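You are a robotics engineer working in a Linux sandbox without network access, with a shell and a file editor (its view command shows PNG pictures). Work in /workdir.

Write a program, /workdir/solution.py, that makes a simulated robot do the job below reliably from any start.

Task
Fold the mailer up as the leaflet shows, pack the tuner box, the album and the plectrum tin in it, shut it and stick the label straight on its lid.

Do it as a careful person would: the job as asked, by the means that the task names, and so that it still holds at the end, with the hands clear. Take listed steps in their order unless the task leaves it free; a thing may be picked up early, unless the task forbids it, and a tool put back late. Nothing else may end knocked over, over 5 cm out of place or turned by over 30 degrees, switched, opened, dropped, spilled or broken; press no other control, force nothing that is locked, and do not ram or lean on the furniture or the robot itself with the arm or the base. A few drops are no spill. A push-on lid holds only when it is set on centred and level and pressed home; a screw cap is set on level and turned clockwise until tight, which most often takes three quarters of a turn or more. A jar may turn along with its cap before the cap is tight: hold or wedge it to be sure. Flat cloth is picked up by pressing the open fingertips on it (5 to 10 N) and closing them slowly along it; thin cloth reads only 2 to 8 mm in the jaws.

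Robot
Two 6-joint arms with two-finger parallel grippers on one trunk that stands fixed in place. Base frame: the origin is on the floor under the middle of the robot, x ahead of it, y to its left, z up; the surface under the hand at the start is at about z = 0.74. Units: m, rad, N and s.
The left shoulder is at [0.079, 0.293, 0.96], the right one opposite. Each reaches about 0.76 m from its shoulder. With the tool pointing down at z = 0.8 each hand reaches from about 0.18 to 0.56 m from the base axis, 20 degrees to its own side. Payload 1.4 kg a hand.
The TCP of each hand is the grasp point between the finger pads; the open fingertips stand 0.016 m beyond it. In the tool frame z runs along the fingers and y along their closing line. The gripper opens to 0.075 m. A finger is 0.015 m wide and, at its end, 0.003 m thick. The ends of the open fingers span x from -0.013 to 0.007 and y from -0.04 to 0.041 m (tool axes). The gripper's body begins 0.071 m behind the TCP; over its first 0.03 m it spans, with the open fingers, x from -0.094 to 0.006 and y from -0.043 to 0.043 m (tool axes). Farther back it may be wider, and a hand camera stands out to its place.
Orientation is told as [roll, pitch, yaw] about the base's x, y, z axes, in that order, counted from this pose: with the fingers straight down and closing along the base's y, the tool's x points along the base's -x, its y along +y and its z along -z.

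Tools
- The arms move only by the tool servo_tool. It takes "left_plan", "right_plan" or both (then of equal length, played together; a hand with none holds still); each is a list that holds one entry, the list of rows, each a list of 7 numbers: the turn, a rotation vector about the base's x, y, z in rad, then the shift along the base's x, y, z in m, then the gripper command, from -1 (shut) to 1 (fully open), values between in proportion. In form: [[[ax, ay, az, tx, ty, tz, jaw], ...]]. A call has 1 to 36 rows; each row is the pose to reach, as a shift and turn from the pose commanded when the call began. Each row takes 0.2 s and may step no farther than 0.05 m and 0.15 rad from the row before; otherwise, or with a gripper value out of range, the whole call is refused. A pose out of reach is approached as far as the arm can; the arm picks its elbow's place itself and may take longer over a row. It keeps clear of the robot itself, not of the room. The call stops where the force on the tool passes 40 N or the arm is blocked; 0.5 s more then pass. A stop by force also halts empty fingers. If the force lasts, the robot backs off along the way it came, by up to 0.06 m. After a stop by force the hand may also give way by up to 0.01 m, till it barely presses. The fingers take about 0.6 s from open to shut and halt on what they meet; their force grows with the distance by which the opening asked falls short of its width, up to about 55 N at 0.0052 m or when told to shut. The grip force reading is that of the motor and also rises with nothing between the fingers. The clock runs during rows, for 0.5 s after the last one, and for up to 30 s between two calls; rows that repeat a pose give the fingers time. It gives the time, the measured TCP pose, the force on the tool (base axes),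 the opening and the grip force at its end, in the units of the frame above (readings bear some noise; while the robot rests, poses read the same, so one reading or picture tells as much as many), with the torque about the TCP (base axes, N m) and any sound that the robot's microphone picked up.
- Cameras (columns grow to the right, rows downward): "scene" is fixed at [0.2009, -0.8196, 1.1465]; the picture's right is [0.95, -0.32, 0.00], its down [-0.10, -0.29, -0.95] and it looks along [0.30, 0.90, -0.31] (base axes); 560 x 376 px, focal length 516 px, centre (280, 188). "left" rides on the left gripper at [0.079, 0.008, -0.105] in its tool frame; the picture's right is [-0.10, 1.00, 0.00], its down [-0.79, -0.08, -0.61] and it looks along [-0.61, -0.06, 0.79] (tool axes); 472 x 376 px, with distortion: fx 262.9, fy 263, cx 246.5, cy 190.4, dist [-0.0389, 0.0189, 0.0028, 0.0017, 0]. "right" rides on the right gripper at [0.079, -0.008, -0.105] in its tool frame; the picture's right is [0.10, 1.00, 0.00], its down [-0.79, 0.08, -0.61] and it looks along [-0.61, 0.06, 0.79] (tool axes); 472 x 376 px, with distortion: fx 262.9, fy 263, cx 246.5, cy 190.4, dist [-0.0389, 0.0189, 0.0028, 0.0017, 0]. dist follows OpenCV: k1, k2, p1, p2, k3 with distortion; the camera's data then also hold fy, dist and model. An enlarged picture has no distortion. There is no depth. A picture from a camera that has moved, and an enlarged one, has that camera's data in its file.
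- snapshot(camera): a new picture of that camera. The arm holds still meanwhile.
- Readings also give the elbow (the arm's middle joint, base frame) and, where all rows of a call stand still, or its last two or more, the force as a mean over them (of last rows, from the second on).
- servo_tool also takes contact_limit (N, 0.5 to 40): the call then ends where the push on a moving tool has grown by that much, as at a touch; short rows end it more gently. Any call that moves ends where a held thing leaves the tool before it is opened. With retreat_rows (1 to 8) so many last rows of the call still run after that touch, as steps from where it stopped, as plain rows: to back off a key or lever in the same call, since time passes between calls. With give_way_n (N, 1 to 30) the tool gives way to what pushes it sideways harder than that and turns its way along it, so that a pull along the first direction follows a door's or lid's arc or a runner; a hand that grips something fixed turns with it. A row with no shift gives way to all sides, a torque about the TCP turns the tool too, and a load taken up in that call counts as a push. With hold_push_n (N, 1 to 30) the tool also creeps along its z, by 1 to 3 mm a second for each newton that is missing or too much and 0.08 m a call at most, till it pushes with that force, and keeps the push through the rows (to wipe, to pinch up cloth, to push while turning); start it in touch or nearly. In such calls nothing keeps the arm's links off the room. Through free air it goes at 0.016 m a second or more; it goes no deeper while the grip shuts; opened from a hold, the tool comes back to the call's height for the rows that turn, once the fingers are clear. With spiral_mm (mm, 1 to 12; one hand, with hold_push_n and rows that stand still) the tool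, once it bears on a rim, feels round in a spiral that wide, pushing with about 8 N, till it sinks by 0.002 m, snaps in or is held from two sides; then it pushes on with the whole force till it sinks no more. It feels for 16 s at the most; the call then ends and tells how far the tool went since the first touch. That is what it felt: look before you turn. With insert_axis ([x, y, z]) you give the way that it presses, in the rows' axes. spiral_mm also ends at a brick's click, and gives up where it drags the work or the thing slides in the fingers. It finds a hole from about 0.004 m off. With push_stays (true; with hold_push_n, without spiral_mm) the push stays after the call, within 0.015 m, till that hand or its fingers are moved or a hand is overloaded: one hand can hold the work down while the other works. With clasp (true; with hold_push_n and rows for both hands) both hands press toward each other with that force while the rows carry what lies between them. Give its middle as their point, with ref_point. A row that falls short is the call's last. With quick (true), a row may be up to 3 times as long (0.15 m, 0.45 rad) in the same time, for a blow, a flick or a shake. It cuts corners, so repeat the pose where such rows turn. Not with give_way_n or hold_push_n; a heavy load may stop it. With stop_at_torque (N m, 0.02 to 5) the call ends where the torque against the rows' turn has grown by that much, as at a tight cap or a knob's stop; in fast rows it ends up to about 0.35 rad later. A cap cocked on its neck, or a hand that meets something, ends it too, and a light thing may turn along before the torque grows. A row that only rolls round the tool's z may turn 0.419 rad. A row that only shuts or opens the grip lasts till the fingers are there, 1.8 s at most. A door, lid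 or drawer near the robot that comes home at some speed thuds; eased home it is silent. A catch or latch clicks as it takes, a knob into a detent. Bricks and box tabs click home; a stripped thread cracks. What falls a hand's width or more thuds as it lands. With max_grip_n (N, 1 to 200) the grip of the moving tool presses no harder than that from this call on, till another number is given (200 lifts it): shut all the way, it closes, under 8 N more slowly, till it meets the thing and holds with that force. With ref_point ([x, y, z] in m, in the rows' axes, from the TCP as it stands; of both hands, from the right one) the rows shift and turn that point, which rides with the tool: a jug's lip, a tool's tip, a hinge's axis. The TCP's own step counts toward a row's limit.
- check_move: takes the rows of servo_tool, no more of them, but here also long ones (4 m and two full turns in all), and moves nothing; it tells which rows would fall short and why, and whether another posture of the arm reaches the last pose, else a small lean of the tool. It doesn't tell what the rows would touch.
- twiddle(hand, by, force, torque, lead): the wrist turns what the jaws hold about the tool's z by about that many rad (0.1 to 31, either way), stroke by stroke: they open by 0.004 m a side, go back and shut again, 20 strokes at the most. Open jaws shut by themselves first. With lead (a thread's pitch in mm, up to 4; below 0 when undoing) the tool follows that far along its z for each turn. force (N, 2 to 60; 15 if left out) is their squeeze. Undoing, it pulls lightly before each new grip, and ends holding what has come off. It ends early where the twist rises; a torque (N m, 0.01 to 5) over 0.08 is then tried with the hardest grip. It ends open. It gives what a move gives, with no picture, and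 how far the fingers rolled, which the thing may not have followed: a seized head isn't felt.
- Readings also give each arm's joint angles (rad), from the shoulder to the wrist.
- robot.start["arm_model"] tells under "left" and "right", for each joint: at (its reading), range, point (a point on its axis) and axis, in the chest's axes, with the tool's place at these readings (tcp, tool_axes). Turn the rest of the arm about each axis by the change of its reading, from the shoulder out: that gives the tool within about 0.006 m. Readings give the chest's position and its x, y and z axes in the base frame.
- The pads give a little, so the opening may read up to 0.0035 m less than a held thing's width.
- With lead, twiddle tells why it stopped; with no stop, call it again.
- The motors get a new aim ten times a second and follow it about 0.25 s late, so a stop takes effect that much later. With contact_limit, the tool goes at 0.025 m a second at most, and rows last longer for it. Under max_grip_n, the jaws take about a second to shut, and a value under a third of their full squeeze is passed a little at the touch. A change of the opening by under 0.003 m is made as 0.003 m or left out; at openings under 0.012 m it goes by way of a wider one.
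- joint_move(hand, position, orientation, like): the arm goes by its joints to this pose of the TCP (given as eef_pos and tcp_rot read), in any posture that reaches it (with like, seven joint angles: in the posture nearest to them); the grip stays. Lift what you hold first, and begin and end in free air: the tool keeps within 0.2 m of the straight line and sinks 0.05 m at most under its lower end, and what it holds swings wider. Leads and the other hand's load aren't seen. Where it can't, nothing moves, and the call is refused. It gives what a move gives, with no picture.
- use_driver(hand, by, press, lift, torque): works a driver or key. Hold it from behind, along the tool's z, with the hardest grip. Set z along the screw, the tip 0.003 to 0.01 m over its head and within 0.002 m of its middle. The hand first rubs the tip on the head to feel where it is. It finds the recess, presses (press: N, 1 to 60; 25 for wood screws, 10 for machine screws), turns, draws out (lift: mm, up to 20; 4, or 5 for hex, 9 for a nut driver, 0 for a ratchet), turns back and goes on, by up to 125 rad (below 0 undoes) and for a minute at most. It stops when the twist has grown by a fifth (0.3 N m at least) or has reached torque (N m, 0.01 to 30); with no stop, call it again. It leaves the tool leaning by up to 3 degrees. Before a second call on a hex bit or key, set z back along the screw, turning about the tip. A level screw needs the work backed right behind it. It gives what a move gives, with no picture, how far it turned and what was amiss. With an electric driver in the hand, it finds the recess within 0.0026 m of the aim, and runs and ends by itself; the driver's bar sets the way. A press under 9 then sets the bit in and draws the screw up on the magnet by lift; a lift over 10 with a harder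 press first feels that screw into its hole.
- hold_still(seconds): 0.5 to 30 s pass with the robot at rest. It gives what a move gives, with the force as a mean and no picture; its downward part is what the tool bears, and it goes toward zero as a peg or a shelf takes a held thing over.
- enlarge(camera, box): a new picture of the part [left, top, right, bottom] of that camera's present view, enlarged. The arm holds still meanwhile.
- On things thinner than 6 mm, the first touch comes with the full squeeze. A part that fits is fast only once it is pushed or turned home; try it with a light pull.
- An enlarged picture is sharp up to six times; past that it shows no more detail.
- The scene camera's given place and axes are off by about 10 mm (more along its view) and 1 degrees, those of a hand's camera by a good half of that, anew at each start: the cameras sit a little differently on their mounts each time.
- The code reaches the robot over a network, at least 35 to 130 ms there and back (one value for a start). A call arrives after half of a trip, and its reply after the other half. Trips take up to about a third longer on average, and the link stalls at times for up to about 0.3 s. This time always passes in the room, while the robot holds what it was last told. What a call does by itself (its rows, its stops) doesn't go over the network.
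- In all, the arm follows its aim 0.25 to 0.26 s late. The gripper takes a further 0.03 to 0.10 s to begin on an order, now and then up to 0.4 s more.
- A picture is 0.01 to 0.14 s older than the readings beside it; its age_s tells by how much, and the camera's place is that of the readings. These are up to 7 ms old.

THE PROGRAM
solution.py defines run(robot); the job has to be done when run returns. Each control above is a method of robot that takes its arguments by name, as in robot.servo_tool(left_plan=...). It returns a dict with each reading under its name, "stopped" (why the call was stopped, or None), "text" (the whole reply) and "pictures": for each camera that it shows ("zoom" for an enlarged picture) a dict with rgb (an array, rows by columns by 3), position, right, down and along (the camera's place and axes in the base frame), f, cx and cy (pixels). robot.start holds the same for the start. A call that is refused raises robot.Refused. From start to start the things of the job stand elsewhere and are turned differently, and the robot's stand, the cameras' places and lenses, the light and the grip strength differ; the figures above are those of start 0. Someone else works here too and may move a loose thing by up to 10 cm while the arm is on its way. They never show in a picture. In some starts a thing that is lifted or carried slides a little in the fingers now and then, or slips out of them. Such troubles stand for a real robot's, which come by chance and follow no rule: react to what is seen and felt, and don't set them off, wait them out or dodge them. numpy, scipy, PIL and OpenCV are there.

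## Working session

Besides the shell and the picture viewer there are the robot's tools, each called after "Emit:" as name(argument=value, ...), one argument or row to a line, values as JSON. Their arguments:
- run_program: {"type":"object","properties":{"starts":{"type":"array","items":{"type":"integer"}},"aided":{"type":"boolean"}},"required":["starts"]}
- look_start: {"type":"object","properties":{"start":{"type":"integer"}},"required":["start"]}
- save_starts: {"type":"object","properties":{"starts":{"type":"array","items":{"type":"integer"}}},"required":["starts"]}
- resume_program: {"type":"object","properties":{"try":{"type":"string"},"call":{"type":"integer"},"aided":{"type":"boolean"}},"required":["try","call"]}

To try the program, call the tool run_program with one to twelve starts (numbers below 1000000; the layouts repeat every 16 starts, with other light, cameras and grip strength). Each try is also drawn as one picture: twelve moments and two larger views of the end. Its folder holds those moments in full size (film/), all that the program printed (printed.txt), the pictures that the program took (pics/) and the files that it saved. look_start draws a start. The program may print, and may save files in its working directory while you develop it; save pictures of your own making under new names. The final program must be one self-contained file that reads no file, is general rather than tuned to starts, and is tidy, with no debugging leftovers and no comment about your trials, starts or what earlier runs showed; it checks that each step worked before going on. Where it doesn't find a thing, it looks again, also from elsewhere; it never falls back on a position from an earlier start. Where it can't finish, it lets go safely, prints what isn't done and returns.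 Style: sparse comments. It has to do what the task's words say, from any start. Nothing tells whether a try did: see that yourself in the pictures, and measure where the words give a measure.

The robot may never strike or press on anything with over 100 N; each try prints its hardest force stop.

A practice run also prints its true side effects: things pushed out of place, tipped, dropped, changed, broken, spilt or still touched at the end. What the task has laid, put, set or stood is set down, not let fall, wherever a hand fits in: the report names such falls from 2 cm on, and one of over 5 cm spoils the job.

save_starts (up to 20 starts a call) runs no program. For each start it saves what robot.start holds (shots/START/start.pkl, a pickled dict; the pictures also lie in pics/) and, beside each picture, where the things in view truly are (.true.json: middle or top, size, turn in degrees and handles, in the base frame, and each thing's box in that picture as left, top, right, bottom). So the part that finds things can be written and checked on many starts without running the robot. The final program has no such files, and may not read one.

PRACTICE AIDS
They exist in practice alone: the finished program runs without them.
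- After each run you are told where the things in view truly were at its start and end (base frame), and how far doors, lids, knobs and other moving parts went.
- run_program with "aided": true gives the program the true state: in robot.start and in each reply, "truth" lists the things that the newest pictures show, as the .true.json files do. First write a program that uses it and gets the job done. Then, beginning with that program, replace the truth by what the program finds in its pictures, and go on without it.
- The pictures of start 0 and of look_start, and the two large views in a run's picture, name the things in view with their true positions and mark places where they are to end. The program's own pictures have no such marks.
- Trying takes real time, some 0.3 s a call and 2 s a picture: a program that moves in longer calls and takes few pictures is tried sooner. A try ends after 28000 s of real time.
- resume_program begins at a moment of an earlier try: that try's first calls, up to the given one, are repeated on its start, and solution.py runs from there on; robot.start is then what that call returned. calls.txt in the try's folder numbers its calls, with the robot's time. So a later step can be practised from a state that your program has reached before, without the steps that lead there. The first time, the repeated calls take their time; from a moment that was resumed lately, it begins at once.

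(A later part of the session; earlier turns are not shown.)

```bash
cd /workdir; cat src/folds.py
```

```text
NAME = {1: "l", -1: "r"}
STEADY = 12.0  # N with which the mailer is held down by its front wall


def radians(**angles):
    return {n: a * D for n, a in angles.items()}


class Folds(Hands):
    """How the hands go about each fold."""

    def prise_plan(self, arm, panel, edge, out, roll=44, lean=(0.1, 0), other=None):
        o, choices = self.way(*out), []
        pivot = app(self.frame(panel), [*edge, 0]) - 0.0705 * o
        pivot[2] = TABLE + THICK
        other = self.occupied(self.other(arm)) if other is None else other
        for s in (-1, 1):
            def aim(a, up=0.0):
                leans = [(Y * s, o * np.cos(a * D) + Z * np.sin(a * D), 30), (Z, self.way(*lean, -1), 3)]
                return Aim(pivot + up * Z, [0, -s * 0.0375, 0], leans, 0.075, -(0 if up else HOLD) * Z, self.things(), other, touch=not up)
            choices.append([aim(-2.3, 0.03), aim(-2.3), aim(roll / 2), aim(roll)])
        return self.plan(arm, choices, 4)

    def take_edge(self, plan):
        """Stands one finger beyond a flat flap's crease and squeezes the other on its edge."""
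        arm, far, offset = plan.arm, plan.aims[0].on, 0.0
        inward = unit(plan.poses[1][:3, :3] @ far * [1, 1, 0])
        for _ in range(4):
            self.land(arm, shift(self.approach(plan)[1], offset * inward))
            arm.lever = 0.4 * far
            self.move({arm: [Way(push=-HOLD * Z), Way(push=2.5 * inward - HOLD * Z)]}); mshow(self, arm, 'down')
            self.move({arm: Way(opening=0.0)}, hold=3, max_grip_n=10); mshow(self, arm, 'shut')
            if arm.width > 0.063:
                arm.rest()
                return
            offset += 0.003 if arm.width > 0.052 else -0.003
            self.leave_edge(arm)
        raise Failed("a flap's edge was not caught")

    def roll_edge(self, plan):
        """Rolls the hand about the standing finger, which lifts the edge."""
        arm, poses = plan.arm, plan.poses
        on = unit(plan.aims[0].on) * arm.width / 2
        pivot, arm.lever = app(arm.goal, on), 1.2 * on
        turns = [blend(poses[k], poses[k + 1], t)[:3, :3] for k in (1, 2) for t in (0.5, 1)]
        return [Way(pose(R, pivot - R @ on)) for R in turns]

    def leave_edge(self, arm):
        self.move({arm: Way(opening=0.075, push=NO_PUSH)}, max_grip_n=200)
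        arm.lever = np.zeros(3)
        arm.rest()
        self.move({arm: Way(shift(arm.goal, 0.03 * Z))})

    def hook(self, panel, edge, out, s, opening, keys, lean=(0.1, 0), other=NOTHING):
        """Aims for a finger that takes a raised flap by its edge and swings it up; shut fingers use their outside.

        A key is (hinge angles, how far the tip is past the edge, force along the flap, force across it, undercut)."""
        o, lean, aims = self.way(*out), self.way(*lean, -1), []
        for angles, depth, along, across, undercut in keys:
            T = self.frame(panel, **angles)
            by_tip = (o * np.cos(undercut * D) - Z * np.sin(undercut * D)) @ T[:3, :3] @ [*out, 0] < 0
            at, up = app(T, [*(np.array(edge) - depth * by_tip * np.array(out)), 0]), depth * (not by_tip)
            on = [0, s * (opening / 2 if opening else -0.003 - 0.19 * up), -up]
            tilt = (undercut + (0 if opening else 11)) * D
            leans = [(Y * s, o * np.cos(tilt) - Z * np.sin(tilt), ramp(T[2, 2], [0.3, 0.9], [8, 20])), (Z, lean, 4)]
            if not aims:
                aims = [Aim(at + 0.009 * o + up * Z, on, leans, opening, things=self.things(), other=other, touch=not up) for up in (0.035, 0)]
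            aims.append(Aim(at, on, leans, opening, T[:3, :3] @ [*(-along * np.array(out)), across], self.things([panel], **angles), other))
        return aims

    def pinch(self, panel, place, along, s, angles, opening=0.0, back=0.0, push=NO_PUSH, on=0, skip=(), firm=25, other=NOTHING, dip=0.0):
        """The aim for fingers astride a flap, pointing along it or dipping under it."""
        T = self.frame(panel, **angles)
        z = T[:3, :3] @ unit([*along, 0])
        z, normal = z * np.cos(dip) - T[:3, 2] * np.sin(dip), T[:3, 2] * np.cos(dip) + z * np.sin(dip)
        at = app(T, [*place, MID * (1 - abs(on)) - 0.02 * np.sin(dip)]) - back * z
        return Aim(at, [0, -on * s * opening / 2, 0], [(Y * s, normal, 25), (Z, z, firm)], opening, push, self.things([panel, *skip], **angles), other)

    def front_plan(self, arm, now, other=NOTHING):
        """Hooks the front wall up, takes it between the fingers and bends it over."""
        choices, v = [], 0.05 * arm.side
        for s in (-1, 1):
            keys = [(radians(front=a), ramp(a, [now, 32], [0.0625 * np.sin(now * D) + 0.001, 0.011]), ramp(a, [25, 60], [6.5, 1]), ramp(a, [now, 20], [0.5, 4.5]), 16)
                    for a in (now, now + 5, now / 2 + 18, 36, 48, 60, 74)]
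            aims = self.hook("front", (-0.129, v), (-1, 0), s, 0.04, keys, other=other)
            grasp = ("front", (-0.1, v), (1, -0.62 * arm.side), -s)
            aims.append(self.pinch(*grasp, radians(front=78), 0.04, push=self.way(1, 0, 0.15) * 4, on=1))
            aims.append(self.pinch(*grasp, radians(front=78)))
            aims += [self.pinch(*grasp, radians(front=a), push=-8 * Z) for a in (92, 110, 125, 139, 152)]
            choices.append(aims)
        return self.plan(arm, choices, 5)

    def front_ear_plan(self, arm, first=NOTHING, last=NOTHING):
        k, ear = arm.side, "fear_" + NAME[arm.side]
        grasp = (ear, (-0.099, k * 0.146), (1, 0), -k)
        now, front = self.angles[ear] / D, min(self.angles["front"] / D, 88)
        aims = [self.pinch(*grasp, {}, 0.035, back) for back in (0.05, 0.0)]
        aims += [self.pinch(*grasp, radians(**{ear: a}, front=front), other=first) for a in (now, 20, 45, 70, 92, 112, 132, 152)]
        aims.append(self.pinch(*grasp, radians(**{ear: 92}, front=front), 0.02, 0.05))
        return self.plan(arm, [aims], 1)

    def slip_under(self, under, length):
        """The aims that bring a fingertip down on the table and along it to where `under` has it."""
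        under.at[2] = TABLE
        back = -length * unit(under.leans[1][1] * [1, 1, 0])
        return [Aim(under.at + back + up * Z, under.on, under.leans, under.opening, things=self.things(), touch=not up) for up in (0.035, 0)] + [under]

    def side_grip(self, panel, k, s, angles, place, slant, opening, force=(0, 0), dip=0, on=0):
        """The aim for fingers astride a flap of the back wall or lid; force is (along the back wall, across it)."""
        push = self.frame("back", **angles)[:3, :3] @ [-force[0], 0, force[1]]
        along = (np.sin(slant * D), -k * np.cos(slant * D))
        return self.pinch(panel, (place[0], k * place[1]), along, s, angles, opening, push=push, on=on, firm=6 if opening else 20, dip=dip * D)

    def back_plan(self, arm):
        """Slides a finger under a lid wing, swings lid and back wall up, takes the wing and bends them over."""
        k, wing, choices = arm.side, "wing_" + NAME[arm.side], []
        for s in (-1, 1):
            def aim(a, place, slant, dip=0, opening=0.024, force=(0, 2.5), bent=8, on=1):
                return self.side_grip(wing, k, s, radians(back=a, lid=min(a, 2), **{wing: bent}), place, slant, opening, force, dip, on)
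            aims = self.slip_under(aim(0, (0.187, 0.107), 30, 36, 0.05, (0, 0), 0), 0.06)
            aims += [aim(*key) for key in ((14, (0.187, 0.106), 30, 28, 0.045), (23, (0.185, 0.105), 28, 18, 0.035), (35, (0.182, 0.105), 20, 10, 0.03),
                                           (48, (0.18, 0.106), 5, 3), (65, (0.178, 0.109), -18), (85, (0.176, 0.113), -32), (105, (0.176, 0.116), -32))]
            aims += [aim(105, (0.176, 0.118), -32, 0, 0.0, (4, 2.2), bent, 0) for bent in (5, -24)]
            aims += [aim(a, (0.176, 0.118), -32, 0, 0.0, (ramp(a, [105, 145], [7, 5]), ramp(a, [120, 150], [2.2, 8])), 0, 0) for a in (105, 120, 132, 142, 151)]
            aims.append(aim(90, (0.176, 0.118), -32, 0, 0.0, (0, 0), 0, 0))
            choices.append(aims)
        return self.plan(arm, choices, 4)

    def back_ear_plan(self, arm, other=NOTHING):
        """Pushes a back ear round with the shut fingertips."""
        k, ear = arm.side, "bear_" + NAME[arm.side]
        now, aims = self.angles[ear] / D, []
        for a, away, up in ((now, 0.016, 0.03), (now, 0.016, 0), (now, 0, 0), *[(a, 0, 0) for a in range(19, 160, 14) if a > now + 8]):
            angles = radians(**{ear: a})
            T = self.frame(ear, **angles)
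            n, out = T[:3, 2], k * T[:3, 1]
            lean = self.way(ramp(a, [15, 120], [0, 0.55]), -k * ramp(a, [40, 140], [0.85, 0.3]), -1)
            camera = self.way(-1, -k * ramp(a, [15, 110], [0, 1.2]))
            aims.append(Aim(app(T, [0.1, k * 0.146, -0.005 - away]) + up * unit(Z + out), leans=[(Z, lean, 6), (X, unit(camera - lean * (camera @ lean)), 3)],
                            push=n * 1.2 * (not away), things=self.things(**angles), other=other, touch=not away, room=0.008 if away else 0.025))
        return self.plan(arm, [aims], 3)

    def upright_plan(self, arm):
        """Takes a lid wing and brings the back wall upright."""
        k, wing, choices = arm.side, "wing_" + NAME[arm.side], []
        now = self.angles["back"] / D
        for s, slant in ((-1, -30), (1, -30), (-1, -55), (1, -55)):
            def aim(a, opening, back=0.0, force=0):
                place = 0.195 - back * np.sin(slant * D), 0.124 + back * np.cos(slant * D)
                return self.side_grip(wing, k, s, radians(back=a), place, slant, opening, (force, 0))
            choices.append([aim(now, 0.045, 0.06), aim(now, 0.045), aim(now, 0), aim((now + 94) / 2, 0, force=4), aim(94, 0, force=5), aim(88, 0.06), aim(88, 0.06, 0.06)])
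        return self.plan(arm, choices, 4)

    def steady_plan(self, arm, other=NOTHING):
        """Takes the front wall, stands it upright and holds the mailer down by it."""
        choices = []
        for s in (-1, 1):
            for v, slant in ((0.04, 0.6), (0.055, 0.3)):
                def aim(angles, opening=0.0, back=0.0, **more):
                    return self.pinch("front", (-0.101, v * arm.side), (1, -slant * arm.side), s, angles, opening, back, firm=12, other=other, **more)
                choices.append([aim({}, 0.04, 0.06), aim({}, 0.04), aim({}), aim(radians(front=90), push=-STEADY * Z)])
        return self.plan(arm, choices, 4)

    def side_plan(self, arm):
        """Pushes a side wall up from below, rolls its inner half over and squeezes it home between the fingers."""
        k, n, choices = arm.side, NAME[arm.side], []
        outer, top, inner = "outer_" + n, "top_" + n, "inner_" + n
        o, lean = self.way(0, k), self.way(0.2, 0, -1)

        def shape(a, b):
            bent = ramp(b, [0, 26, 113, 135, 180], [0, 13, 100, 92, 90])
            return radians(**{outer: a, top: bent, inner: b - bent})
        for s in (-1, 1):
            def aim(at, tilt, things, opening=0.0, push=NO_PUSH, face=0.003, up=0.0, touch=True):
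                leans = [(Y * s, o * np.cos(tilt * D) - Z * np.sin(tilt * D), 20), (Z, lean, 3)]
                return Aim(at, [0, -s * (opening / 2 + face + 0.19 * up), -up], leans, opening, push, things, touch=touch)

            def rest(a, b):
                return self.things([outer, top, inner, "fear_" + n, "bear_" + n], **shape(a, b))
            aims = [aim(self.spot(-0.03, k * 0.262, 0.045), 42, self.things(), touch=False)]
            aims += [aim(self.spot(-0.03, k * v, 0.008), 42, rest(0, 0)) for v in (0.254, 0.225)]
            for a, tilt, up, opening in ((12, 42, 0.018, 0), (26, 42, 0.018, 0), (42, 40, 0.018, 0), (58, 34, 0, 0), (74, 28, 0, 0.012), (89, 24, 0, 0.026)):
                T = self.frame(inner, **shape(a, 12))
                at = app(T, [ramp(a, [20, 90], [-0.03, -0.01]), k * (0.241 if up else 0.223), 0])
                aims.append(aim(at, tilt, rest(a, 12), opening, 1.6 * T[:3, 2] - ramp(a, [12, 58], [2, 0]) * k * T[:3, 1], up=up))
            for b, r, tilt, spare, force in ((26, 41, 24, 0.016, 3), (38, 36, 25, 0.016, 3), (50, 31, 27, 0.016, 4), (63, 27, 30, 0.012, 5), (76, 24, 28, 0.006, 6),
                                             (90, 23, 23, 0.003, 7), (103, 23, 19, 0.002, 7), (115, 23, 16, 0.002, 7), (119, 33, 14, 0.001, 6), (124, 44, 11, 0, 4),
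                                             (137, 44, 7, -0.001, 3), (150, 45, 3, 0, 2), (160, 45, 0, 0, 0), (180, 44, 0, -0.01, 0), (180, 50, 0, -0.01, 18)):
                at = app(self.frame(inner, **shape(90, b)), [-0.008, k * (0.178 + r / 1000), 0])
                opening = max(((self.spot(0, k * 0.1095) - at) @ o + spare) / np.cos(tilt * D), 0)
                push = -force * unit(Z + ramp(b, [26, 90], [1.2, 0]) * o)
                aims.append(aim(at, tilt, rest(90, b), opening, push, ramp(b, [76, 105, 160, 180], [0.003, 0, 0, 0.005])))
            choices.append(aims)
        return self.plan(arm, choices, 5)

    def tuck_plan(self, arm):
        """Takes the tuck flap from the side and rolls it over."""
        k, choices = arm.side, []
        for s in (-1, 1):
            grasp = ("tuck", (0.294, k * 0.066), (-0.42, -k * 0.91), s)
            aims = [self.pinch(*grasp, {}, 0.04, back) for back in (0.06, 0.0)]
            aims += [self.pinch(*grasp, radians(tuck=a), firm=15) for a in (self.angles["tuck"] / D, 28, 54, 78, 100, 118, 134)]
            choices.append(aims + [self.pinch(*grasp, radians(tuck=76), 0.024, 0.06, firm=15)])
        return self.plan(arm, choices, 2)

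    def wing_plan(self, arm):
        """One finger pushes a lid wing round; the other passes behind the lid, and they crimp the crease."""
        k, wing, choices = arm.side, "wing_" + NAME[arm.side], []
        T = self.frame("lid")
        R = T[:3, :3]
        keys = [(0, 0.056, 0.19, -0.018, 0.05, 0), (0, 0.056, 0.141, -0.018, 0.05, 0)]
        for a in (0, 18, 36, 54, 72, 90, 108, 126):
            c, n = np.cos(a * D), np.sin(a * D)
            keys.append((a, 0.056, 0.1005 + 0.041 * c + 0.0015 * n, 0.041 * n - 0.0015 * c - 0.003 * (a < 90), ramp(a, [54, 72, 108, 126], [0.05, 0.062, 0.058, 0.044]), 3.5))
        keys += [(142, 0.06, 0.058, 0.029, 0.033, 2), (148, 0.064, 0.038, 0.029, 0.031, 0), (162, 0.064, 0.038, 0.019, 0.0205, 0), (95, 0.064, 0.15, 0.05, 0.07, 0)]
        for s in (-1, 1):
            aims = []
            for a, height, v, ahead, opening, force in keys:
                leans = [(Y * s, R[:, 2], 20), (Z, R @ [-0.57, -k * 0.82, 0], 8)]
                push = force * R @ [0, -k * np.sin(min(a, 100) * D), np.cos(min(a, 100) * D)]
                things = self.things([wing] * (v < 0.145) + ["lid"] * (a > 100), **radians(**{wing: a}))
                aims.append(Aim(app(T, [0.1295 + height, k * v, MID + ahead]), [0, s * opening / 2, 0], leans, opening, push, things))
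            choices.append(aims)
        return self.plan(arm, choices, 4)

    def close_plan(self, arm, other=NOTHING):
        """Rides the tuck crease down between the fingers, squeezes the tuck in behind the front wall and presses the lid home."""
        now, choices = self.angles["tuck"] / D, []
        for s in (-1, 1):
            aims = []
            for lid, tuck, r, reach, opening, tilt, down, back in (
                    (0, now, 20, 0, 36, 0, 0, 0), (0, now, 20, 0, 36, 0, 0, 0), (3, now + 3, 20, 0, 36, 0, 4, 0), (13, 78, 20, 0, 36, 0, 5.5, 0), (25, 79, 21, 0, 35, 0, 4, 0),
                    (38, 81, 24, 15, 0, 0, 3, 0), (47, 90, 30, 28, 0, 0, 3, 0.5), (54, 104, 36, 42, 0, 0, 3, 2), (60, 115, 38, 48, 0, 0, 3, 3.5),
                    (69, 113, 30, 50, 0, 0, 3, 4), (76, 108, 19, 50, 0, 0, 3, 4), (78, 100, 0, 45, 70, 12, 3, 0), (85, 95, 0, 40, 70, 8, 4, 0), (92, 88, 0, 35, 70, 5, 8, 0)):
                angles = radians(lid=lid, tuck=tuck)
                front = app(self.frame("tuck", **angles), [0.259 + r / 1000, 0, 0])
                rear = app(self.frame("lid", **angles), [0.259 - reach / 1000, 0, 0])
                across = self.way(np.cos(tilt * D), 0, np.sin(tilt * D)) if opening else unit(rear - front)
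                width = opening / 1000 or np.linalg.norm(rear - front)
                at = (front + across * width / 2 if r else rear - across * width / 2) + 0.03 * Z * (not aims)
                leans = [(Y * s, across, 25), (Z, np.cross(self.way(0, 1), across), 5)]
                push = self.way(1, 0) * back - down * Z
                aims.append(Aim(at, leans=leans, opening=width, push=push, things=self.things(["lid", "tuck"], **angles), other=other))
            choices.append(aims)
        return self.plan(arm, choices, 4)

    def stop_plan(self, arm, other=NOTHING):
        """Stands the fingertips on the table, close behind the back wall."""
        leans = [(Z, self.way(-0.35, -0.65 * arm.side, -0.7), 3)]
        down = Aim(self.spot(0.077, 0.02 * arm.side), leans=leans, push=-10 * Z, things=self.things(), other=other, room=0.008)
        above = Aim(down.at + self.way(0.3, 0, 1) * 0.035, leans=leans, things=self.things(), touch=False, room=0.01)
        return self.plan(arm, [[above, down]], 8)
```

```bash
cd /workdir; cat src/job.py; cat t1.py; cat src/dev.py
```

```text
class Job(Folds):
    def open_off(self, arm, opening=0.03, back=0.06):
        self.move({arm: Way(opening=opening, push=NO_PUSH)}, hold=2)
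        self.move({arm: Way(shift(arm.goal, -back * arm.goal[:3, 2]))})

    def let_up(self, hold):
        self.lift_off(hold.arm, hold.poses[0])

    def slide(self, arms, goal):
        """Slides the mailer over the table with the hands that pinch it."""
        self.move({a: Way(goal @ inv(self.M) @ a.goal, speed=0.012) for a in arms})
        self.M = goal

    def raise_front(self):
        L, R = self.left, self.right
        prise = self.prise_plan(R, "front", (-0.129, -0.06), (-1, 0), 30)
        swept = np.vstack([prise.swept(), self.front_plan(R, 12).swept(slice(0, 11))])
        hold = self.plan_hold(L, [(0.03, 0.02), (0.03, 0.05)], self.things(front=90 * D), swept, self.way(-1, 0) * 5); log(prise.cost, hold.cost)
        for _ in range(3):
            self.take_edge(prise)
            self.hold(hold)
            self.work(R, [Way(push=self.way(1, 0) * 9 - HOLD * Z)]); mshow(self, R, 'push')
            self.move({R: Way()}, hold=2, max_grip_n=17); mshow(self, R, 'tight')
            for w in self.roll_edge(prise): self.work(R, [w]); mshow(self, R, 'roll')
            held = R.width > 0.052
            self.work(R, [Way(push=-HOLD * Z)])
            self.leave_edge(R); tshow(self)
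            if held:
                break
            self.let_up(hold)
        self.look(0, front=(0, 30))
        plan = self.front_plan(R, max(self.angles["front"] / D, 3), self.occupied(L)); log(np.round(plan.costs))
        poses = self.approach(plan)
        self.land(R, poses[1])
        T = shift(poses[2], self.way(1, 0) * 0.002)
        T[2, 3] = R.at[2, 3] - 0.002
        self.move({R: Way(T, speed=0.004)})
        self.follow(plan, range(2, 11), 0.006)
        self.move({R: Way()}, hold=3); mshow(self, R, 'grasp')
        self.let_up(hold)
        self.park(L)
        self.follow(plan, range(11, 16), 0.005); tshow(self)
        self.robot.hold_still(seconds=20)
        self.follow(plan, (14, 13, 12, 11))
        self.move({R: Way(opening=0.03, push=NO_PUSH)}, hold=2)
        self.angles['front'] = 87 * D
        self.look(front=(60, 100), fear_l=(-24, 9), fear_r=(-24, 9))
        self.move({R: Way(opening=0.0)}, hold=3)

    def raise_back(self):
        L, R = self.left, self.right
        self.slide([R], self.station); self.look()
        plan = self.back_plan(L); log(np.round(plan.costs))
        swing = np.vstack([self.things(back=a * D) for a in (10, 45, 70, 90, 104)])
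        hold = self.plan_hold(R, [(-0.01, 0.0), (-0.02, -0.015)], swing, plan.swept(slice(0, 12)), self.way(1, 0) * 2); log(hold.cost, hold.choice)
        poses = self.approach(plan)
        self.land(L, poses[1])
        down = R.goal
        self.move({R: Way(turn(self.way(1, 0), down[:3, 3], 1.5 * D) @ turn(self.way(0, 1), self.spot(0.316, 0), 7 * D) @ down, speed=0.01)})
        T = poses[2].copy()
        T[2, 3] = L.at[2, 3] - 0.001
        self.move({L: Way(T, speed=0.005)}); zoom(self, (0.08, 0.05, 0.03), 0.5)
        self.move({R: Way(down, speed=0.01)})
        self.open_off(R, 0.02)
        self.hold(hold)
        before = self.M
        self.look(back=(0, 18), wing_l=(0, 30)); save(self, 'under')
        plan.poses = [self.M @ inv(before) @ T for T in plan.poses]
        self.swing_back(plan, hold)

    def swing_back(self, plan, hold):
        L, R = self.left, self.right
        self.follow(plan, range(3, 10)); self.angles['back'] = 100 * D; self.look(back=(80, 120), lid=(-9, 24), wing_l=(-9, 30))
        self.follow(plan, [10])
        self.move({L: Way()}, hold=3)
        self.follow(plan, (11, 12)); mshow(self, L, 'wing')
        self.let_up(hold)
        self.park(R)
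        self.follow(plan, range(13, 17)); mshow(self, L, 'over'); self.angles['back'] = 145 * D; self.look(back=(126, 165), lid=(-18, 24))
        self.robot.hold_still(seconds=30); tshow(self)
        self.follow(plan, (15, 14, 13, 12, 17), 0.01, False)
        self.open_off(L, 0.06, 0.07)
        self.park(L)
        self.angles.update(radians(back=87, lid=0, wing_l=0))
        self.look(0.016, back=(51, 105), lid=(-15, 24), wing_l=(-24, 24), bear_l=(-24, 9), bear_r=(-24, 9))

    def fold_front_ears(self):
        arms = self.left, self.right
        plans = {a: self.front_ear_plan(a) for a in arms}; log(*[np.round(p.costs) for p in plans.values()])
        for a in arms:
            self.approach(plans[a])
            self.follow(plans[a], [1])
        self.move({a: Way(plans[a].poses[2], 0.0) for a in arms}, hold=3)
        for a in arms:
            self.follow(plans[a], range(3, 10))
            self.robot.hold_still(seconds=4); tshow(self)
            self.follow(plans[a], (8, 7, 6))
        self.angles.update(radians(fear_l=92, fear_r=92))
        self.look()
        self.slide(arms, self.station)
        self.move({a: Way(opening=0.02) for a in arms}, hold=2)
        self.move({a: Way(shift(a.goal, -0.05 * a.goal[:3, 2])) for a in arms})
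        self.park(*arms)
        self.look(fear_l=(60, 110), fear_r=(60, 110), front=(66, 96))

    def hold_beside(self, plan):
        k = plan.arm.side
        hold = self.plan_hold(self.other(plan.arm), [(0.0, -k * 0.03), (0.0, -k * 0.05), (0.01, -k * 0.065)], self.things(), plan.swept(), self.way(0, k))
        log(np.round(plan.costs), hold.cost, hold.choice)
        self.approach(plan)
        self.hold(hold)
        return hold

    def fold_back_ear(self, arm):
        plan = self.back_ear_plan(arm)
        hold, n = self.hold_beside(plan), len(plan.Q)
        self.follow(plan, range(1, n))
        self.robot.hold_still(seconds=4); tshow(self)
        self.follow(plan, range(n - 2, n - 8, -1), loaded=False)
        self.move({arm: Way(shift(arm.goal, -0.06 * arm.goal[:3, 2]))})
        self.angles['bear_' + NAME[arm.side]] = 90 * D
        self.let_up(hold)
        self.park(hold.arm, arm)
        self.look(back=(51, 99), **{'bear_' + NAME[arm.side]: (60, 120)})

    def stand_back(self, arm):
        plan = self.upright_plan(arm); log(np.round(plan.costs))
        self.approach(plan)
        self.follow(plan, (1, 2))
        self.move({arm: Way()}, hold=3)
        self.follow(plan, (3, 4)); zoom(self, (0, 0, 0.05), 0.5)
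        self.follow(plan, (5, 6))
        self.angles["back"] = 86 * D
        self.park(arm)
        self.look(back=(60, 99), lid=(-15, 24))

    def steady(self, holder, plan):
        """Takes the front wall, clear of the other hand's plan."""
        steady = self.steady_plan(holder, plan.swept()); log(np.round(plan.costs), np.round(steady.costs), steady.choice)
        self.approach(steady)
        self.follow(steady, (1, 2))
        self.move({holder: Way()}, hold=3)
        self.follow(steady, [3], loaded=False); mshow(self, holder, 'steady')
        self.angles["front"] = 90 * D

    def fold_side(self, arm):
        holder, k, n = self.other(arm), arm.side, NAME[arm.side]
        plan = self.side_plan(arm)
        self.steady(holder, plan)
        poses, down = self.approach(plan), holder.goal
        tip = turn(self.way(k, 0), self.spot(0, -k * 0.108), 4.5 * D) @ turn(self.way(0, 1), self.spot(0.0665, 0), 4 * D)
        self.follow(plan, [1])
        self.move({holder: Way(tip @ down, speed=0.004)})
        self.follow(plan, [2], 0.005)
        self.move({holder: [Way(down, speed=0.004), Way(push=-STEADY * Z)], arm: Way(poses[3], push=plan.aims[3].push, speed=0.004)})
        steps(self, plan, [[4, 5, 6, 7, 8], [9, 10, 11, 12], [13, 14], [15, 16], [17, 18], [19, 20, 21]], 'side', speed=0.005)
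        self.clicks = 0
        for stroke in range(6):
            self.follow(plan, [22], 0.005, max_grip_n=200)
            self.move({arm: Way()}, hold=4); mshow(self, arm, 'crimp')
            self.move({arm: Way()}, hold=2, max_grip_n=14 + 2 * stroke)
            self.move({arm: [Way(push=-(13 + 2 * stroke) * Z), Way(poses[23], speed=0.002)]}); mshow(self, arm, 'stroke')
            self.move({arm: Way(push=NO_PUSH)})
            arm.rest()
            self.move({arm: Way(opening=0.016)}, hold=1, max_grip_n=200)
            if self.clicks and stroke:
                break
            self.move({arm: Way(poses[22])})
        self.open_off(arm, 0.03)
        self.open_off(holder, 0.03)
        self.park(holder, arm)
        self.angles.update(radians(**{"outer_" + n: 90, "top_" + n: 84, "inner_" + n: 96}))
        self.look()
from lib import *
b=restore(pickle.load(open('runs/061_start3/side-1.state','rb'))); L,R=b.left,b.right
ims=[]
def show(p,ks,angs,extra=[]):
    print(np.round(p.costs),p.choice,'%.1f'%p.cost); print((p.Q[[0,len(p.Q)//2,-2]]/D).round(0))
    for k,an in zip(ks,angs): ims.extend(sketch([('box',b.M,{**b.angles,**radians(**an)}),('arm',p.arm,p.Q[k],p.aims[k].opening)]+extra,b.M,S=700,W=330,H=300,views=('top','side'),label=str(an)))
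t=time.time()
for a in (L,R):
    p=b.tuck_plan(a); h=b.steady_plan(b.other(a),p.swept()); print('hold',np.round(h.costs)); show(p,(2,8) if a is L else (),(dict(tuck=0),dict(tuck=134)),[('arm',h.arm,h.Q[-1],0.003)])
b.angles['tuck']=74*D
for a in (L,R):
    p=b.wing_plan(a); h=b.steady_plan(b.other(a),p.swept()); print('hold',np.round(h.costs)); show(p,(2,7,12) if a is L else (),(dict(wing_l=0),dict(wing_l=90),dict(wing_l=162)),[('arm',h.arm,h.Q[-1],0.003)])
b.angles.update(radians(wing_l=95,wing_r=95))
for a in (R,L):
    p=b.close_plan(a); h=b.stop_plan(b.other(a),p.swept()); print('stop',np.round(h.costs),(h.Q[1]/D).round(0)); show(p,(1,5,8,13) if a is R else (),(dict(lid=0),dict(lid=38,tuck=81),dict(lid=60,tuck=115),dict(lid=92,tuck=88)),[('arm',h.arm,h.Q[-1],0.0)])
print(time.time()-t)
mont(ims,6)


import pickle, base64, zlib, copy
np.set_printoptions(suppress=True,linewidth=200)
_f=[]
def log(*a):
    if not _f: _f.append(open('log.txt','w'))
    _f[0].write(' '.join(map(str,a))+'\n'); _f[0].flush()
SHORT={'front wall':'front','back wall':'back','lid':'lid','tuck flap':'tuck'}
for _s in ('left','right'):
    for _a,_b in (('outer wall','outer'),('wall top','top'),('inner wall','inner'),('front ear','fear'),('back ear','bear'),('lid wing','wing'),('wing','wing')):
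        SHORT[_s+' '+_a]=_b+'_'+_s[0]
def tangles(truth):
    d={SHORT.get(t['name'][7:],t['name'][7:]):t['now'] for t in truth or [] if 'now' in t}; n={t['name']:t for t in truth or []}
    if 'back' not in d and 'lid' in d and 'mailer' in n:
        p=app(inv(truthM(truth)),n['mailer lid']['centre']); d['back']=round(np.arctan2(p[2]-MID,p[0]-0.0665)/D-d['lid']*0.507,1)
    return d
def truthM(t):
    t={x['name']:x for x in t}; m=t['mailer']
    return pose(rv(Z*(m['yaw']+90)*D),[*m['centre'][:2],0.74])
class Tap:
    def __init__(s,robot,n=0): s.r=robot; s.n=n; s.start=robot.start; s.Refused=robot.Refused; s.truth=robot.start.get('truth'); s.b=None; s.keep=True; s.time=0
    def __getattr__(s,k):
        f=getattr(s.r,k)
        def g(**kw):
            r=f(**kw); s.n+=1
            s.truth=r.get('truth',s.truth); s.time=r.get('time_s',s.time)
            if r.get('stopped'): log('  !! call',s.n,'stopped:',str(r['stopped'])[:150])
            for l in r['text'].split('\n'):
                if any(w in l.lower() for w in('sound','heard','click','thud','out of reach')) and k!='check_move': log('  !! call',s.n,l[:200])
            if r.get('pictures') and s.keep and k in('snapshot','enlarge'):
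                pickle.dump(dict(n=s.n,kw=kw,pic=next(iter(r['pictures'].values())),truth=r.get('truth'),state=state_of(s.b) if s.b else None),open('shot%04d.pkl'%s.n,'wb'))
            return r
        return g
def plain(o):
    if isinstance(o,View): return ('View',{k:(v.name if k=='arm' and v else v) for k,v in o.__dict__.items() if k not in('rgb','im','yellow','blocked')})
    if isinstance(o,dict) and any(isinstance(v,View) for v in o.values()): return ('Views',{k:plain(v)[1] for k,v in o.items()})
    if isinstance(o,dict) and any(isinstance(v,Block) for v in o.values()): return ('Blocks',{k:v.__dict__ for k,v in o.items()})
    return o
def state_of(b):
    d={k:plain(v) for k,v in b.__dict__.items() if k not in('robot','arms','left','right','reply','sights')}
    d['reply']={k:v for k,v in b.reply.items() if k not in('pictures','truth')}
    d['arms']={h:dict(a.__dict__,chain=a.chain.__dict__) for h,a in b.arms.items()}
    d['n']=getattr(b.robot,'n',0)
    return copy.deepcopy(d)
def restore(d,robot=None,cls=None):
    cls=cls or globals().get('Job',World)
    b=cls.__new__(cls); b.clicks=0; b.__dict__.update(d); b.arms={}
    for h,x in d['arms'].items():
        a=Arm.__new__(Arm); a.lever=np.zeros(3); a.__dict__.update(x); a.chain=Chain.__new__(Chain); a.chain.__dict__.update(x['chain']); b.arms[h]=a
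    b.left,b.right=b.arms['left'],b.arms['right']
    for k,v in d.items():
        if isinstance(v,tuple) and v and isinstance(v[0],str) and v[0]=='View':
            w=View.__new__(View); w.__dict__.update(v[1]); w.arm=b.arms.get(w.arm); setattr(b,k,w)
        if isinstance(v,tuple) and v and isinstance(v[0],str) and v[0]=='Views':
            o={}
            for n,x in v[1].items():
                w=o[n]=View.__new__(View); w.__dict__.update(x); w.arm=b.arms.get(w.arm)
            setattr(b,k,o)
        if isinstance(v,tuple) and v and isinstance(v[0],str) and v[0]=='Blocks': setattr(b,k,{n:Block(**x) for n,x in v[1].items()})
    for n in PANELS: b.angles.setdefault(n,0.0)
    if robot is not None: b.robot=Tap(robot,d['n']); b.robot.b=b
    return b
def begin(robot):
    if 'STATE' in globals(): return restore(pickle.loads(zlib.decompress(base64.b64decode(STATE))),robot)
    t=Tap(robot); t.b=globals().get('Job',World)(t); return t.b
def save(b,name):
    pickle.dump(state_of(b),open(name+'.state','wb')); log('== saved',name,'call',b.robot.n,'t',b.robot.time)
def tshow(b,tag=''):
    t=b.robot.truth or []
    log('   ',b.robot.n,tag,changed(b),*[(x['centre'],x['yaw'],x['tilt']) for x in t if x['name']=='mailer'])
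_last={}
def changed(b):
    t=tangles(b.robot.truth); d={k:v for k,v in t.items() if abs(v-_last.get(k,0))>0.9}; _last.update(d); return d
def mshow(b,a,tag=''):
    M=b.M; f=lambda T:(app(inv(M),T[:3,3])*1000).round(1)
    log(b.robot.n,tag,a.name[0],'goal',f(a.goal),'at',f(a.at),'rot',(M[:3,:3].T@logr(a.at[:3,:3]@a.goal[:3,:3].T)/D).round(1),'F',(M[:3,:3].T@a.force).round(1),'w',a.width,changed(b))
def zoom(b,P,w=0.2,tag=''):
    v=b.zoom('scene',[app(b.M,P)],w/3); tshow(b,tag); return v

def gauge(b,truth=None):
    """ties truth to the robot's frame"""
    b.G=b.M@inv(truthM(truth or b.robot.truth)); cheat(b,b.robot.start.get('truth') or []); cheat(b)
def cheat(b,truth=None):
    truth=b.robot.truth if truth is None else truth
    for t in truth:
        T=b.G@pose(rv(Z*t.get('yaw',0)*D),[*t.get('centre',[0,0])[:2],TABLE])
        if t['name']=='mailer': b.M=b.G@truthM(truth)
        if t['name'] in('tuner box','album','plectrum tin'): b.items[t['name']]=Block(T,t['size'])
        if t['name']=='label' and not len(b.fixed):
            if (T[0,1]<0): T=T@pose(rv(Z*np.pi),[0,0,0])
            b.fixed=np.vstack([Block(T@pose(np.eye(3),[0,0.026,0]),[0.12,0.118,0.075]).points(),Block(T@pose(np.eye(3),[0,0,0.073]),[0.076,0.114,0.002]).points()]); b.label=T
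    b.angles.update({k:v*D for k,v in tangles(truth).items()})
def peek(b,P=(0.02,0,0.07),w=0.75,tag=''):
    zoom(b,P,w,tag); cheat(b)

_send=Body.send; _t=[]
def _traced(b,rows,**o):
    r=_send(b,rows,**o)
    if not _t: _t.append(open('trace.txt','w'))
    if b.M is not None:
        f=lambda T:(app(inv(b.M),T[:3,3])*1000).round(1); g=lambda v:(b.M[:3,:3].T@v).round(1)
        for h in rows:
            a=b.arms[h]; print(b.robot.n,h[0],'goal',f(a.goal),'at',f(a.at),'cmd',f(a.cmd),'push',g(a.push),'F',g(a.force),'w',a.width,'q',(a.q/D).round(1),{k:v for k,v in tangles(b.robot.truth).items() if abs(v)>0.7},file=_t[0],flush=True)
    return r
Body.send=_traced

def steps(b,p,keys,tag,**o):
    for k in keys:
        ok=b.follow(p,k if isinstance(k,(list,range)) else [k],**o); mshow(b,p.arm,(tag,k))
        if not ok: raise Failed(tag)

_look=World.look; _seen={}
_pic=World.picture
def _picture(b,*a):
    v=_pic(b,*a); t=b.robot.truth if hasattr(b.robot,'n') else None
    if t: _seen.update(tangles(t)); _seen.update({'M':truthM(t)} if any(x['name']=='mailer' for x in t) else {})
    return v
World.picture=_picture
def _logged_look(b,*a,**k):
    _seen.clear(); M0=b.M; f=_look(b,*a,**k); e=''
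    if 'M' in _seen and hasattr(b,'G'):
        T=b.G@_seen['M']; e=((f.M-T)[:2,3]*1000).round(1),round(logr(f.M[:3,:3]@T[:3,:3].T)[2]/D,1)
    log('  look',b.robot.n,len(f.views),'share %.2f'%f.share,'moved',(app(inv(M0),f.M[:3,3])[:2]*1000).round(),round(logr(f.M[:3,:3]@M0[:3,:3].T)[2]/D,1),'err',*e,
        ' '.join('%s %d/%s(%.1f)'%(n,round(a/D),_seen.get(n),f.support[n]) for n,a in f.angles.items() if n in k or abs(a/D-_seen.get(n,a/D))>4))
    return f
World.look=_logged_look
```

```bash
cd /workdir; sed -n 1,110p src/vision.py; cat src/world.py; cat lib.py
```

```text
THICK = 0.003
MID = THICK / 2
TABLE = 0.74


def mirrored(half):
    return half + [(u, -v) for u, v in half[::-1]]


def blank_panels():
    """name: (parent, hinge point, hinge axis, outline) of the flat blank, in mm; u runs to the lid, v left."""
    P = {
        "floor": (None, (0, 0), (1, 0), mirrored([(-66.5, 108), (66.5, 108)])),
        "front": ("floor", (-66.5, 0), (0, 1), mirrored([(-119, 3), (-123, 9), (-129, 10.5), (-129, 105), (-66.5, 105)])),
        "back": ("floor", (66.5, 0), (0, -1), mirrored([(66.5, 105), (129.5, 105)])),
        "lid": ("back", (129.5, 0), (0, -1), mirrored([(129.5, 97), (259, 97)])),
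        "tuck": ("lid", (259, 0), (0, -1), mirrored([(259, 92), (301, 91.5), (308.5, 89.5), (314, 84), (316, 77)])),
    }
    ear = [(68.5, 105), (68.5, 160), (71, 165), (76, 167), (107, 167), (125.5, 144), (127.5, 105)]
    wing = [(132.5, 97), (137, 112), (149, 127), (165, 140), (185, 150), (233, 150), (251, 97)]
    for s, n in ((1, "l"), (-1, "r")):
        def side(points, k=1):
            return [(k * u, s * v) for u, v in points]
        P["outer_" + n] = ("floor", (0, 108 * s), (s, 0), side([(-66.5, 108), (-66.5, 171.2), (66.5, 171.2), (66.5, 108)]))
        P["top_" + n] = ("outer_" + n, (0, 171.2 * s), (s, 0), side([(-63, 171.2), (-63, 178), (63, 178), (63, 171.2)]))
        P["inner_" + n] = ("top_" + n, (0, 178 * s), (s, 0), side([(-62, 178), (-60.5, 240), (60.5, 240), (62, 178)]))
        P["fear_" + n] = ("front", (-98, 105 * s), (s, 0), side(ear, -1))
        P["bear_" + n] = ("back", (98, 105 * s), (s, 0), side(ear))
        P["wing_" + n] = ("lid", (193, 97 * s), (s, 0), side(wing))
    return {n: (p, np.array([*h, MID * 1000]) / 1000, unit([*a, 0]), np.array(o) / 1000) for n, (p, h, a, o) in P.items()}


PANELS = blank_panels()
SLOTS = [np.array([(a * 19.3, b * 99.5), (a * 47.7, b * 99.5), (a * 47.7, b * 104), (a * 19.3, b * 104)]) / 1000
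         for a in (-1, 1) for b in (-1, 1)]


def panel_poses(angles):
    out = {}
    for n, (parent, point, axis, _) in PANELS.items():
        out[n] = np.eye(4) if parent is None else out[parent] @ turn(axis, point, angles.get(n, 0.0))
    return out


def inside(poly, pts):
    a, b = poly[:, None], np.roll(poly, -1, 0)[:, None]
    x, y = pts[None, :, 0], pts[None, :, 1]
    cross = (a[..., 1] > y) != (b[..., 1] > y)
    at = a[..., 0] + (y - a[..., 1]) * (b[..., 0] - a[..., 0]) / (b[..., 1] - a[..., 1] + 1e-12)
    return (cross & (x < at)).sum(0) % 2 == 1


def rim_points(step=0.005):
    """Points round each panel: panel, place, direction along the rim, direction away from the card, cut or crease."""
    rows = []
    for n, poly, sense in [(n, p[3], 1) for n, p in PANELS.items()] + [("floor", s, -1) for s in SLOTS]:
        for a, b in zip(poly, np.roll(poly, -1, 0)):
            t = unit(b - a)
            out = np.array([t[1], -t[0]])
            out = out * sense * (-1 if inside(poly, ((a + b) / 2 + 1e-4 * out)[None])[0] else 1)
            k = max(1, round(np.linalg.norm(b - a) / step))
            pts = a + (b - a) * ((np.arange(k) + 0.5) / k)[:, None]
            joined = np.any([inside(p[3], pts + 0.0006 * out) for p in PANELS.values()], 0) & (sense > 0)
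            rows += [(NAMES.index(n), [*p, MID], [*t, 0], [*out, 0], not j) for p, j in zip(pts, joined)]
    return [np.array(c) for c in zip(*rows)]


def half_planes(outline):
    hull = cv2.convexHull(outline.astype(np.float32))[:, 0]
    t = np.roll(hull, -1, 0) - hull
    n = np.c_[t[:, 1], -t[:, 0]] / np.linalg.norm(t, axis=1)[:, None]
    return np.resize(np.c_[n, -np.sum(n * hull, 1)], (10, 3))


def carries(a, b):
    return b is not None and (a == b or carries(a, PANELS[b][0]))


NAMES = list(PANELS)
RIM_PANEL, RIM_AT, RIM_ALONG, RIM_OUT, RIM_CUT = rim_points()
OUTLINES = [np.c_[p[3], np.full(len(p[3]), MID)] for p in PANELS.values()]
BOUNDS = np.array([half_planes(p[3]) for p in PANELS.values()])
CARRIES = np.array([[carries(a, b) for b in NAMES] for a in NAMES])


class View:
    """A picture with its camera; T is the camera's pose as the robot reports it."""

    def __init__(self, pic):
        self.rgb = np.asarray(pic["rgb"])
        U, _, V = np.linalg.svd(np.array([pic["right"], pic["down"], pic["along"]]).T)
        self.T = pose(U @ V, pic["position"])
        self.f = np.array([pic["f"], pic.get("fy", pic["f"])])
        self.c = np.array([pic["cx"], pic["cy"]]) - 0.5
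        self.dist = np.array(pic.get("dist", [0.0] * 5), float)
        self.size = np.array(self.rgb.shape[1::-1])
        im = cv2.GaussianBlur(self.rgb.astype(np.float32), (0, 0), 0.6)
        self.im = im
        self.yellow = np.minimum(im[..., 0], im[..., 1] * 1.25) - 1.6 * im[..., 2]
        self.blocked = np.zeros(self.rgb.shape[:2], np.uint8)

    def project(self, Q):
        """Pixels of points given in the camera's frame."""
        p = Q[..., :2] / np.maximum(Q[..., 2:], 1e-3)
        x, y = p[..., 0], p[..., 1]
        k1, k2, p1, p2, _ = self.dist
        r = np.minimum(x * x + y * y, 2.5)
        g = 1 + k1 * r + k2 * r * r


class Failed(Exception):
    """A step could not be done."""


STAND = np.array(slab(-0.12, 0.15, -0.42, 0.42, 0.835) + slab(-0.12, 0.15, -0.42, 0.42, 0.895))


class World(Body):
    """The robot with its cameras and what it knows of the mailer."""

    def __init__(self, robot):
        super().__init__(robot)
        self.M = None  # the mailer's floor on the table
        self.angles = dict.fromkeys(PANELS, 0.0)
        self.scene_fix = np.zeros(6)
        self.lenses = {c: self.view_of(c, pic) for c, pic in robot.start["pictures"].items()}

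    def picture(self, camera, box=None):
        r = self.robot.snapshot(camera=camera) if box is None else self.robot.enlarge(camera=camera, box=box)
        return self.view_of(camera, next(iter(r["pictures"].values())))

    def view_of(self, camera, pic):
        view = View(pic)
        view.arm = self.arms.get(camera)
        view.nominal = view.T
        if view.arm:
            view.on_hand, view.width = inv(view.arm.reported) @ view.T, view.arm.width
            view.q = view.arm.q - view.arm.zero
        self.place_view(view)
        return view

    def place_view(self, view):
        arm = view.arm
        view.T = arm.chain.fk(view.q + arm.zero) @ nudge(view.on_hand, arm.mount) if arm else nudge(view.nominal, self.scene_fix)
        view.blocked[:] = 0
        for a in self.arms.values():
            hand, links = a.solids()
            block(view, hand[:-2] if a is arm else hand + links, 5)
        if not arm:
            block(view, [STAND])

    def zoom(self, camera, points, margin=0.02):
        """An enlarged picture that takes in these points; None if the camera faces elsewhere."""
        full, arm = self.lenses[camera], self.arms.get(camera)
        Q = app(inv(arm.at @ nudge(full.on_hand, arm.mount) if arm else nudge(full.nominal, self.scene_fix)), np.array(points))
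        px = full.project(Q)
        shown = (Q[:, 2] > 0.03) & np.all((px > 0) & (px < full.size), 1)
        if shown.mean() < 0.25:
            return None
        px = px[shown]
        half = np.ptp(px, axis=0) / 2 + margin / Q[shown, 2].mean() * full.f[0]
        half = min(max(np.max(half / full.size), 0.085), 0.5) * full.size
        mid = np.clip((px.max(0) + px.min(0)) / 2, half, full.size - half)
        return self.picture(camera, None if half[0] > 0.45 * full.size[0] else [int(v) for v in (*(mid - half), *(mid + half))])

    def views(self, points, margin=0.03):
        return [v for v in (self.zoom(c, points, margin) for c in self.lenses) if v]

    def look(self, step=0.008, **ranges):
        """Brings the mailer's place and angles up to date; ranges are those of the hinges that may have moved."""
        reach = [self.corners(**{n: r[k] * D for n, r in ranges.items()}) for k in (0, 1)]
        fit = Fit(self.views(np.vstack(reach + [self.corners()])), self.M, self.angles).run(ranges, step)
        self.M, self.angles = fit.M, fit.angles
        return fit

    def corners(self, **angles):
        return np.vstack([app(T, P) for T, P in zip(frames(self.M, {**self.angles, **angles}), OUTLINES)])

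    def calibrate(self, sights):
        """Joint zero errors of both arms and the blank's place, from hand pictures of the flat blank."""
        M0 = self.M

        def unpack(x):
            return nudge(M0, [x[0], x[1], x[2], 0, 0, x[3]]), {self.left: x[4:10], self.right: x[10:16]}

        weights = []
        for view, C, cov in sights:
            tip = app(inv(C) @ inv(view.on_hand), [0, 0, -0.1])
            G = np.block([[np.eye(3), np.cross(np.eye(3), tip)], [np.zeros((3, 3)), np.eye(3)]])
            noise = G @ np.diag([0.0008] * 3 + [0.003] * 3) ** 2 @ G.T
            weights.append(np.linalg.cholesky(np.linalg.inv(cov + noise)).T)
        scale = np.r_[0.05, 0.05, 0.001, 0.2, [0.025] * 12, [0.004] * 6]

        def mount(arm, x):
            turned = x[16:19] if arm is self.left else x[19:22]
            m = arm.mount + np.r_[0, 0, 0, turned]
            m[:3] -= np.cross(turned, [0, 0, 0.13])
            return m

        def res(x):
            M, zero = unpack(x)
            e = []
            for (view, C, _), W in zip(sights, weights):
                T = view.arm.chain.fk(view.q + zero[view.arm]) @ nudge(view.on_hand, mount(view.arm, x))
                E = inv(C) @ inv(T) @ M
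                e.append(W @ np.r_[E[:3, 3], logr(E[:3, :3])])
            return np.r_[np.concatenate(e), x / scale]
        r = least_squares(res, np.zeros(22), loss="soft_l1", x_scale=scale)
        self.M, zero = unpack(r.x)
        return zero, {a: mount(a, r.x) for a in zero}, np.median(np.abs(r.fun[:-22]))

    def survey(self):
        """Finds the blank and calibrates the arms and cameras on it."""
        L, R = self.left, self.right
        self.move({a: Way(self.home(a), 0.075) for a in (L, R)})
        sights, views = [], {L: [], R: []}
        for a in (R, L):
            self.move({a: Way(tool([-0.25, -0.25 * a.side, -1], [-1, 0.35 * a.side, 0], [0.35, 0.04 * a.side, 0.93]))})
            views[a].append(self.picture(a.name))
            view = views[a][0]
            a.mount = fit_mount(views[a])
            self.place_view(view)
            C, cov, share = fit_view(view, inv(view.T) @ find_blank(view), {})
            if share > 0.4:
                sights.append((view, C, cov))
            self.move({a: Way(self.home(a))})
        if not sights:
            raise Failed("the blank was not found")
        M = sights[0][0].T @ sights[0][1]
        self.M = pose(rv(Z * np.arctan2(M[1, 0], M[0, 0])), [*M[:2, 3], TABLE])
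        for a in (R, L):
            s = a.side
            for z, x, p in (([0.1, -0.2, -1], [-1, 0.1, 0], [0.03, 0.10, 0.10]), ([0.3, -0.3, -1], [-0.1, 1, 0], [0.0, -0.03, 0.10]),
                            ([0.5, -0.6, -1], [0.4, 1, 0], [0.1, 0.02, 0.13]), ([0, -0.7, -1], [-1, 0.2, 0], [0.06, 0.03, 0.10]),
                            ([-0.1, 0.1, -1], [-0.5, -1, 0], [0.0, 0.16, 0.11])):
                flip = [1, s, 1]
                place = app(self.M, np.multiply(p, flip))
                place[:2] = max(place[0], 0.33), s * max(s * place[1], -0.05)
                T = tool(np.multiply(z, flip), np.multiply(x, flip), place)
                if a.chain.ik(T, margin=0.08)[1] > 1e-3:
                    continue
                self.move({a: Way(T)})
                view = self.picture(a.name)
                views[a].append(view)
                C, cov, share = fit_view(view, inv(view.T) @ self.M, {})
                if share < 0.5:
                    C, cov, share = fit_view(view, inv(view.T) @ find_blank(view), {})
                if share > 0.45:
                    sights.append((view, C, cov))
            self.move({a: Way(self.home(a))})
            a.mount = fit_mount(views[a])
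        self.sights = sights
        zero, mount, self.misfit = self.calibrate(sights)
        for a in (L, R):
            a.zero, a.mount = zero[a], mount[a]
            a.read(self.reply)
            a.rest()
        self.calibrate_scene()
        self.shares = len(sights)

    def calibrate_scene(self):
        view = self.zoom("scene", self.corners(), 0.04)
        best = (0, None)
        for C0 in (inv(view.T) @ self.M, inv(view.T) @ find_blank(view)):
            C, _, share = fit_view(view, C0, {}, sigma=(0.03, 0.03))
            best = max(best, (share, C), key=lambda b: b[0])
        self.scene_share = best[0]
        if best[0] > 0.3:
            E = inv(view.nominal) @ self.M @ inv(best[1])
            self.scene_fix = np.r_[E[:3, 3], logr(E[:3, :3])]

    def home(self, a):
        return tool([0, 0, -1], [-1, 0.3 * a.side, 0], [0.33, 0.27 * a.side, 0.95])
import pickle,glob,os,sys,json,time
for _n in open('/workdir/srcs').read().split(): exec(open('/workdir/'+_n).read())
np.set_printoptions(suppress=True,linewidth=200,precision=2)
def log(*a): print(*a)
def draw(view,C,angles,sc=1):
    im=cv2.resize(view.rgb[:,:,::-1],None,fx=sc,fy=sc,interpolation=cv2.INTER_CUBIC)
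    n,at,px,nm=visible_edges(view,frames(C,angles))
    for p in px: cv2.circle(im,tuple(np.round((p+0.5)*sc-0.5).astype(int).tolist()),1,(255,0,0),-1)
    return im
def mont(ims,cols,out='/workdir/pics/m.png'):
    H=max(i.shape[0] for i in ims);W=max(i.shape[1] for i in ims)
    M=np.zeros((H*((len(ims)+cols-1)//cols),W*cols,3),np.uint8)
    for k,i in enumerate(ims): M[k//cols*H:k//cols*H+i.shape[0],k%cols*W:k%cols*W+i.shape[1]]=i
    cv2.imwrite(out,M)
def sketch(items,M,views=('top','side','front'),S=900,W=400,H=380,label=''):
    """items: list of ('arm',arm,q,width) / ('box',M,angles) / ('pts',P)"""
    out=[]
    for vw in views:
        A={'top':np.array([[0,-1,0],[-1,0,0]]),'side':np.array([[1,0,0],[0,0,-1]]),'front':np.array([[0,-1,0],[0,0,-1]])}[vw]
        c={'top':[0.04,0,0],'side':[0.03,0,0.16],'front':[0,0,0.16]}[vw]
        im=np.full((H,W,3),255,np.uint8)
        px=lambda P:np.round(((app(inv(M),P)-c)@A.T*S+[W/2,H/2])*16).astype(np.int32)
        for it in items:
            if it[0]=='box':
                for n,T in panel_poses(it[2]).items():
                    o=PANELS[n][3]; cv2.polylines(im,[px(app(it[1]@T,np.c_[o,0*o[:,0]+MID]))],True,(0,140,200),1,cv2.LINE_AA,4)
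            elif it[0]=='pts':
                for p in px(it[1]): cv2.circle(im,tuple((p//16).tolist()),0,(90,90,90),-1)
            else:
                h,l=it[1].solids(it[2],it[3])
                for s in h+l[2:]: cv2.polylines(im,[cv2.convexHull(px(s))],True,(200,0,0) if it[1].side>0 else (0,130,0),1,cv2.LINE_AA,4)
        cv2.putText(im,label,(3,14),0,0.45,(0,0,0)); cv2.rectangle(im,(0,0),(W-1,H-1),(150,150,150)); out.append(im)
    return out
def offline(start=3):
    class Rb: pass
    r=Rb(); r.start=pickle.load(open(f'/workdir/shots/{start}/start.pkl','rb'))
    return globals().get('Job',World)(r)
def pshow(p,M):
    for a,T,c,q in zip(p.aims,p.poses,p.costs,p.Q):
        R=M[:3,:3].T@T[:3,:3]
        print('  at',(app(inv(M),a.at)*1000).round(0),'z',R[:,2],'x',R[:,0],'cost %.1f'%c,'q',(q/D).round(0))
def shot(path):
    d=pickle.load(open(path,'rb')); b=restore(d['state']); cam=d['kw']['camera']
    class Rb:
        def snapshot(s,**k): return {'pictures':{0:d['pic']}}
        enlarge=snapshot
    b.robot=Rb(); v=b.picture(cam); v.truth=d['truth']; return b,v
```

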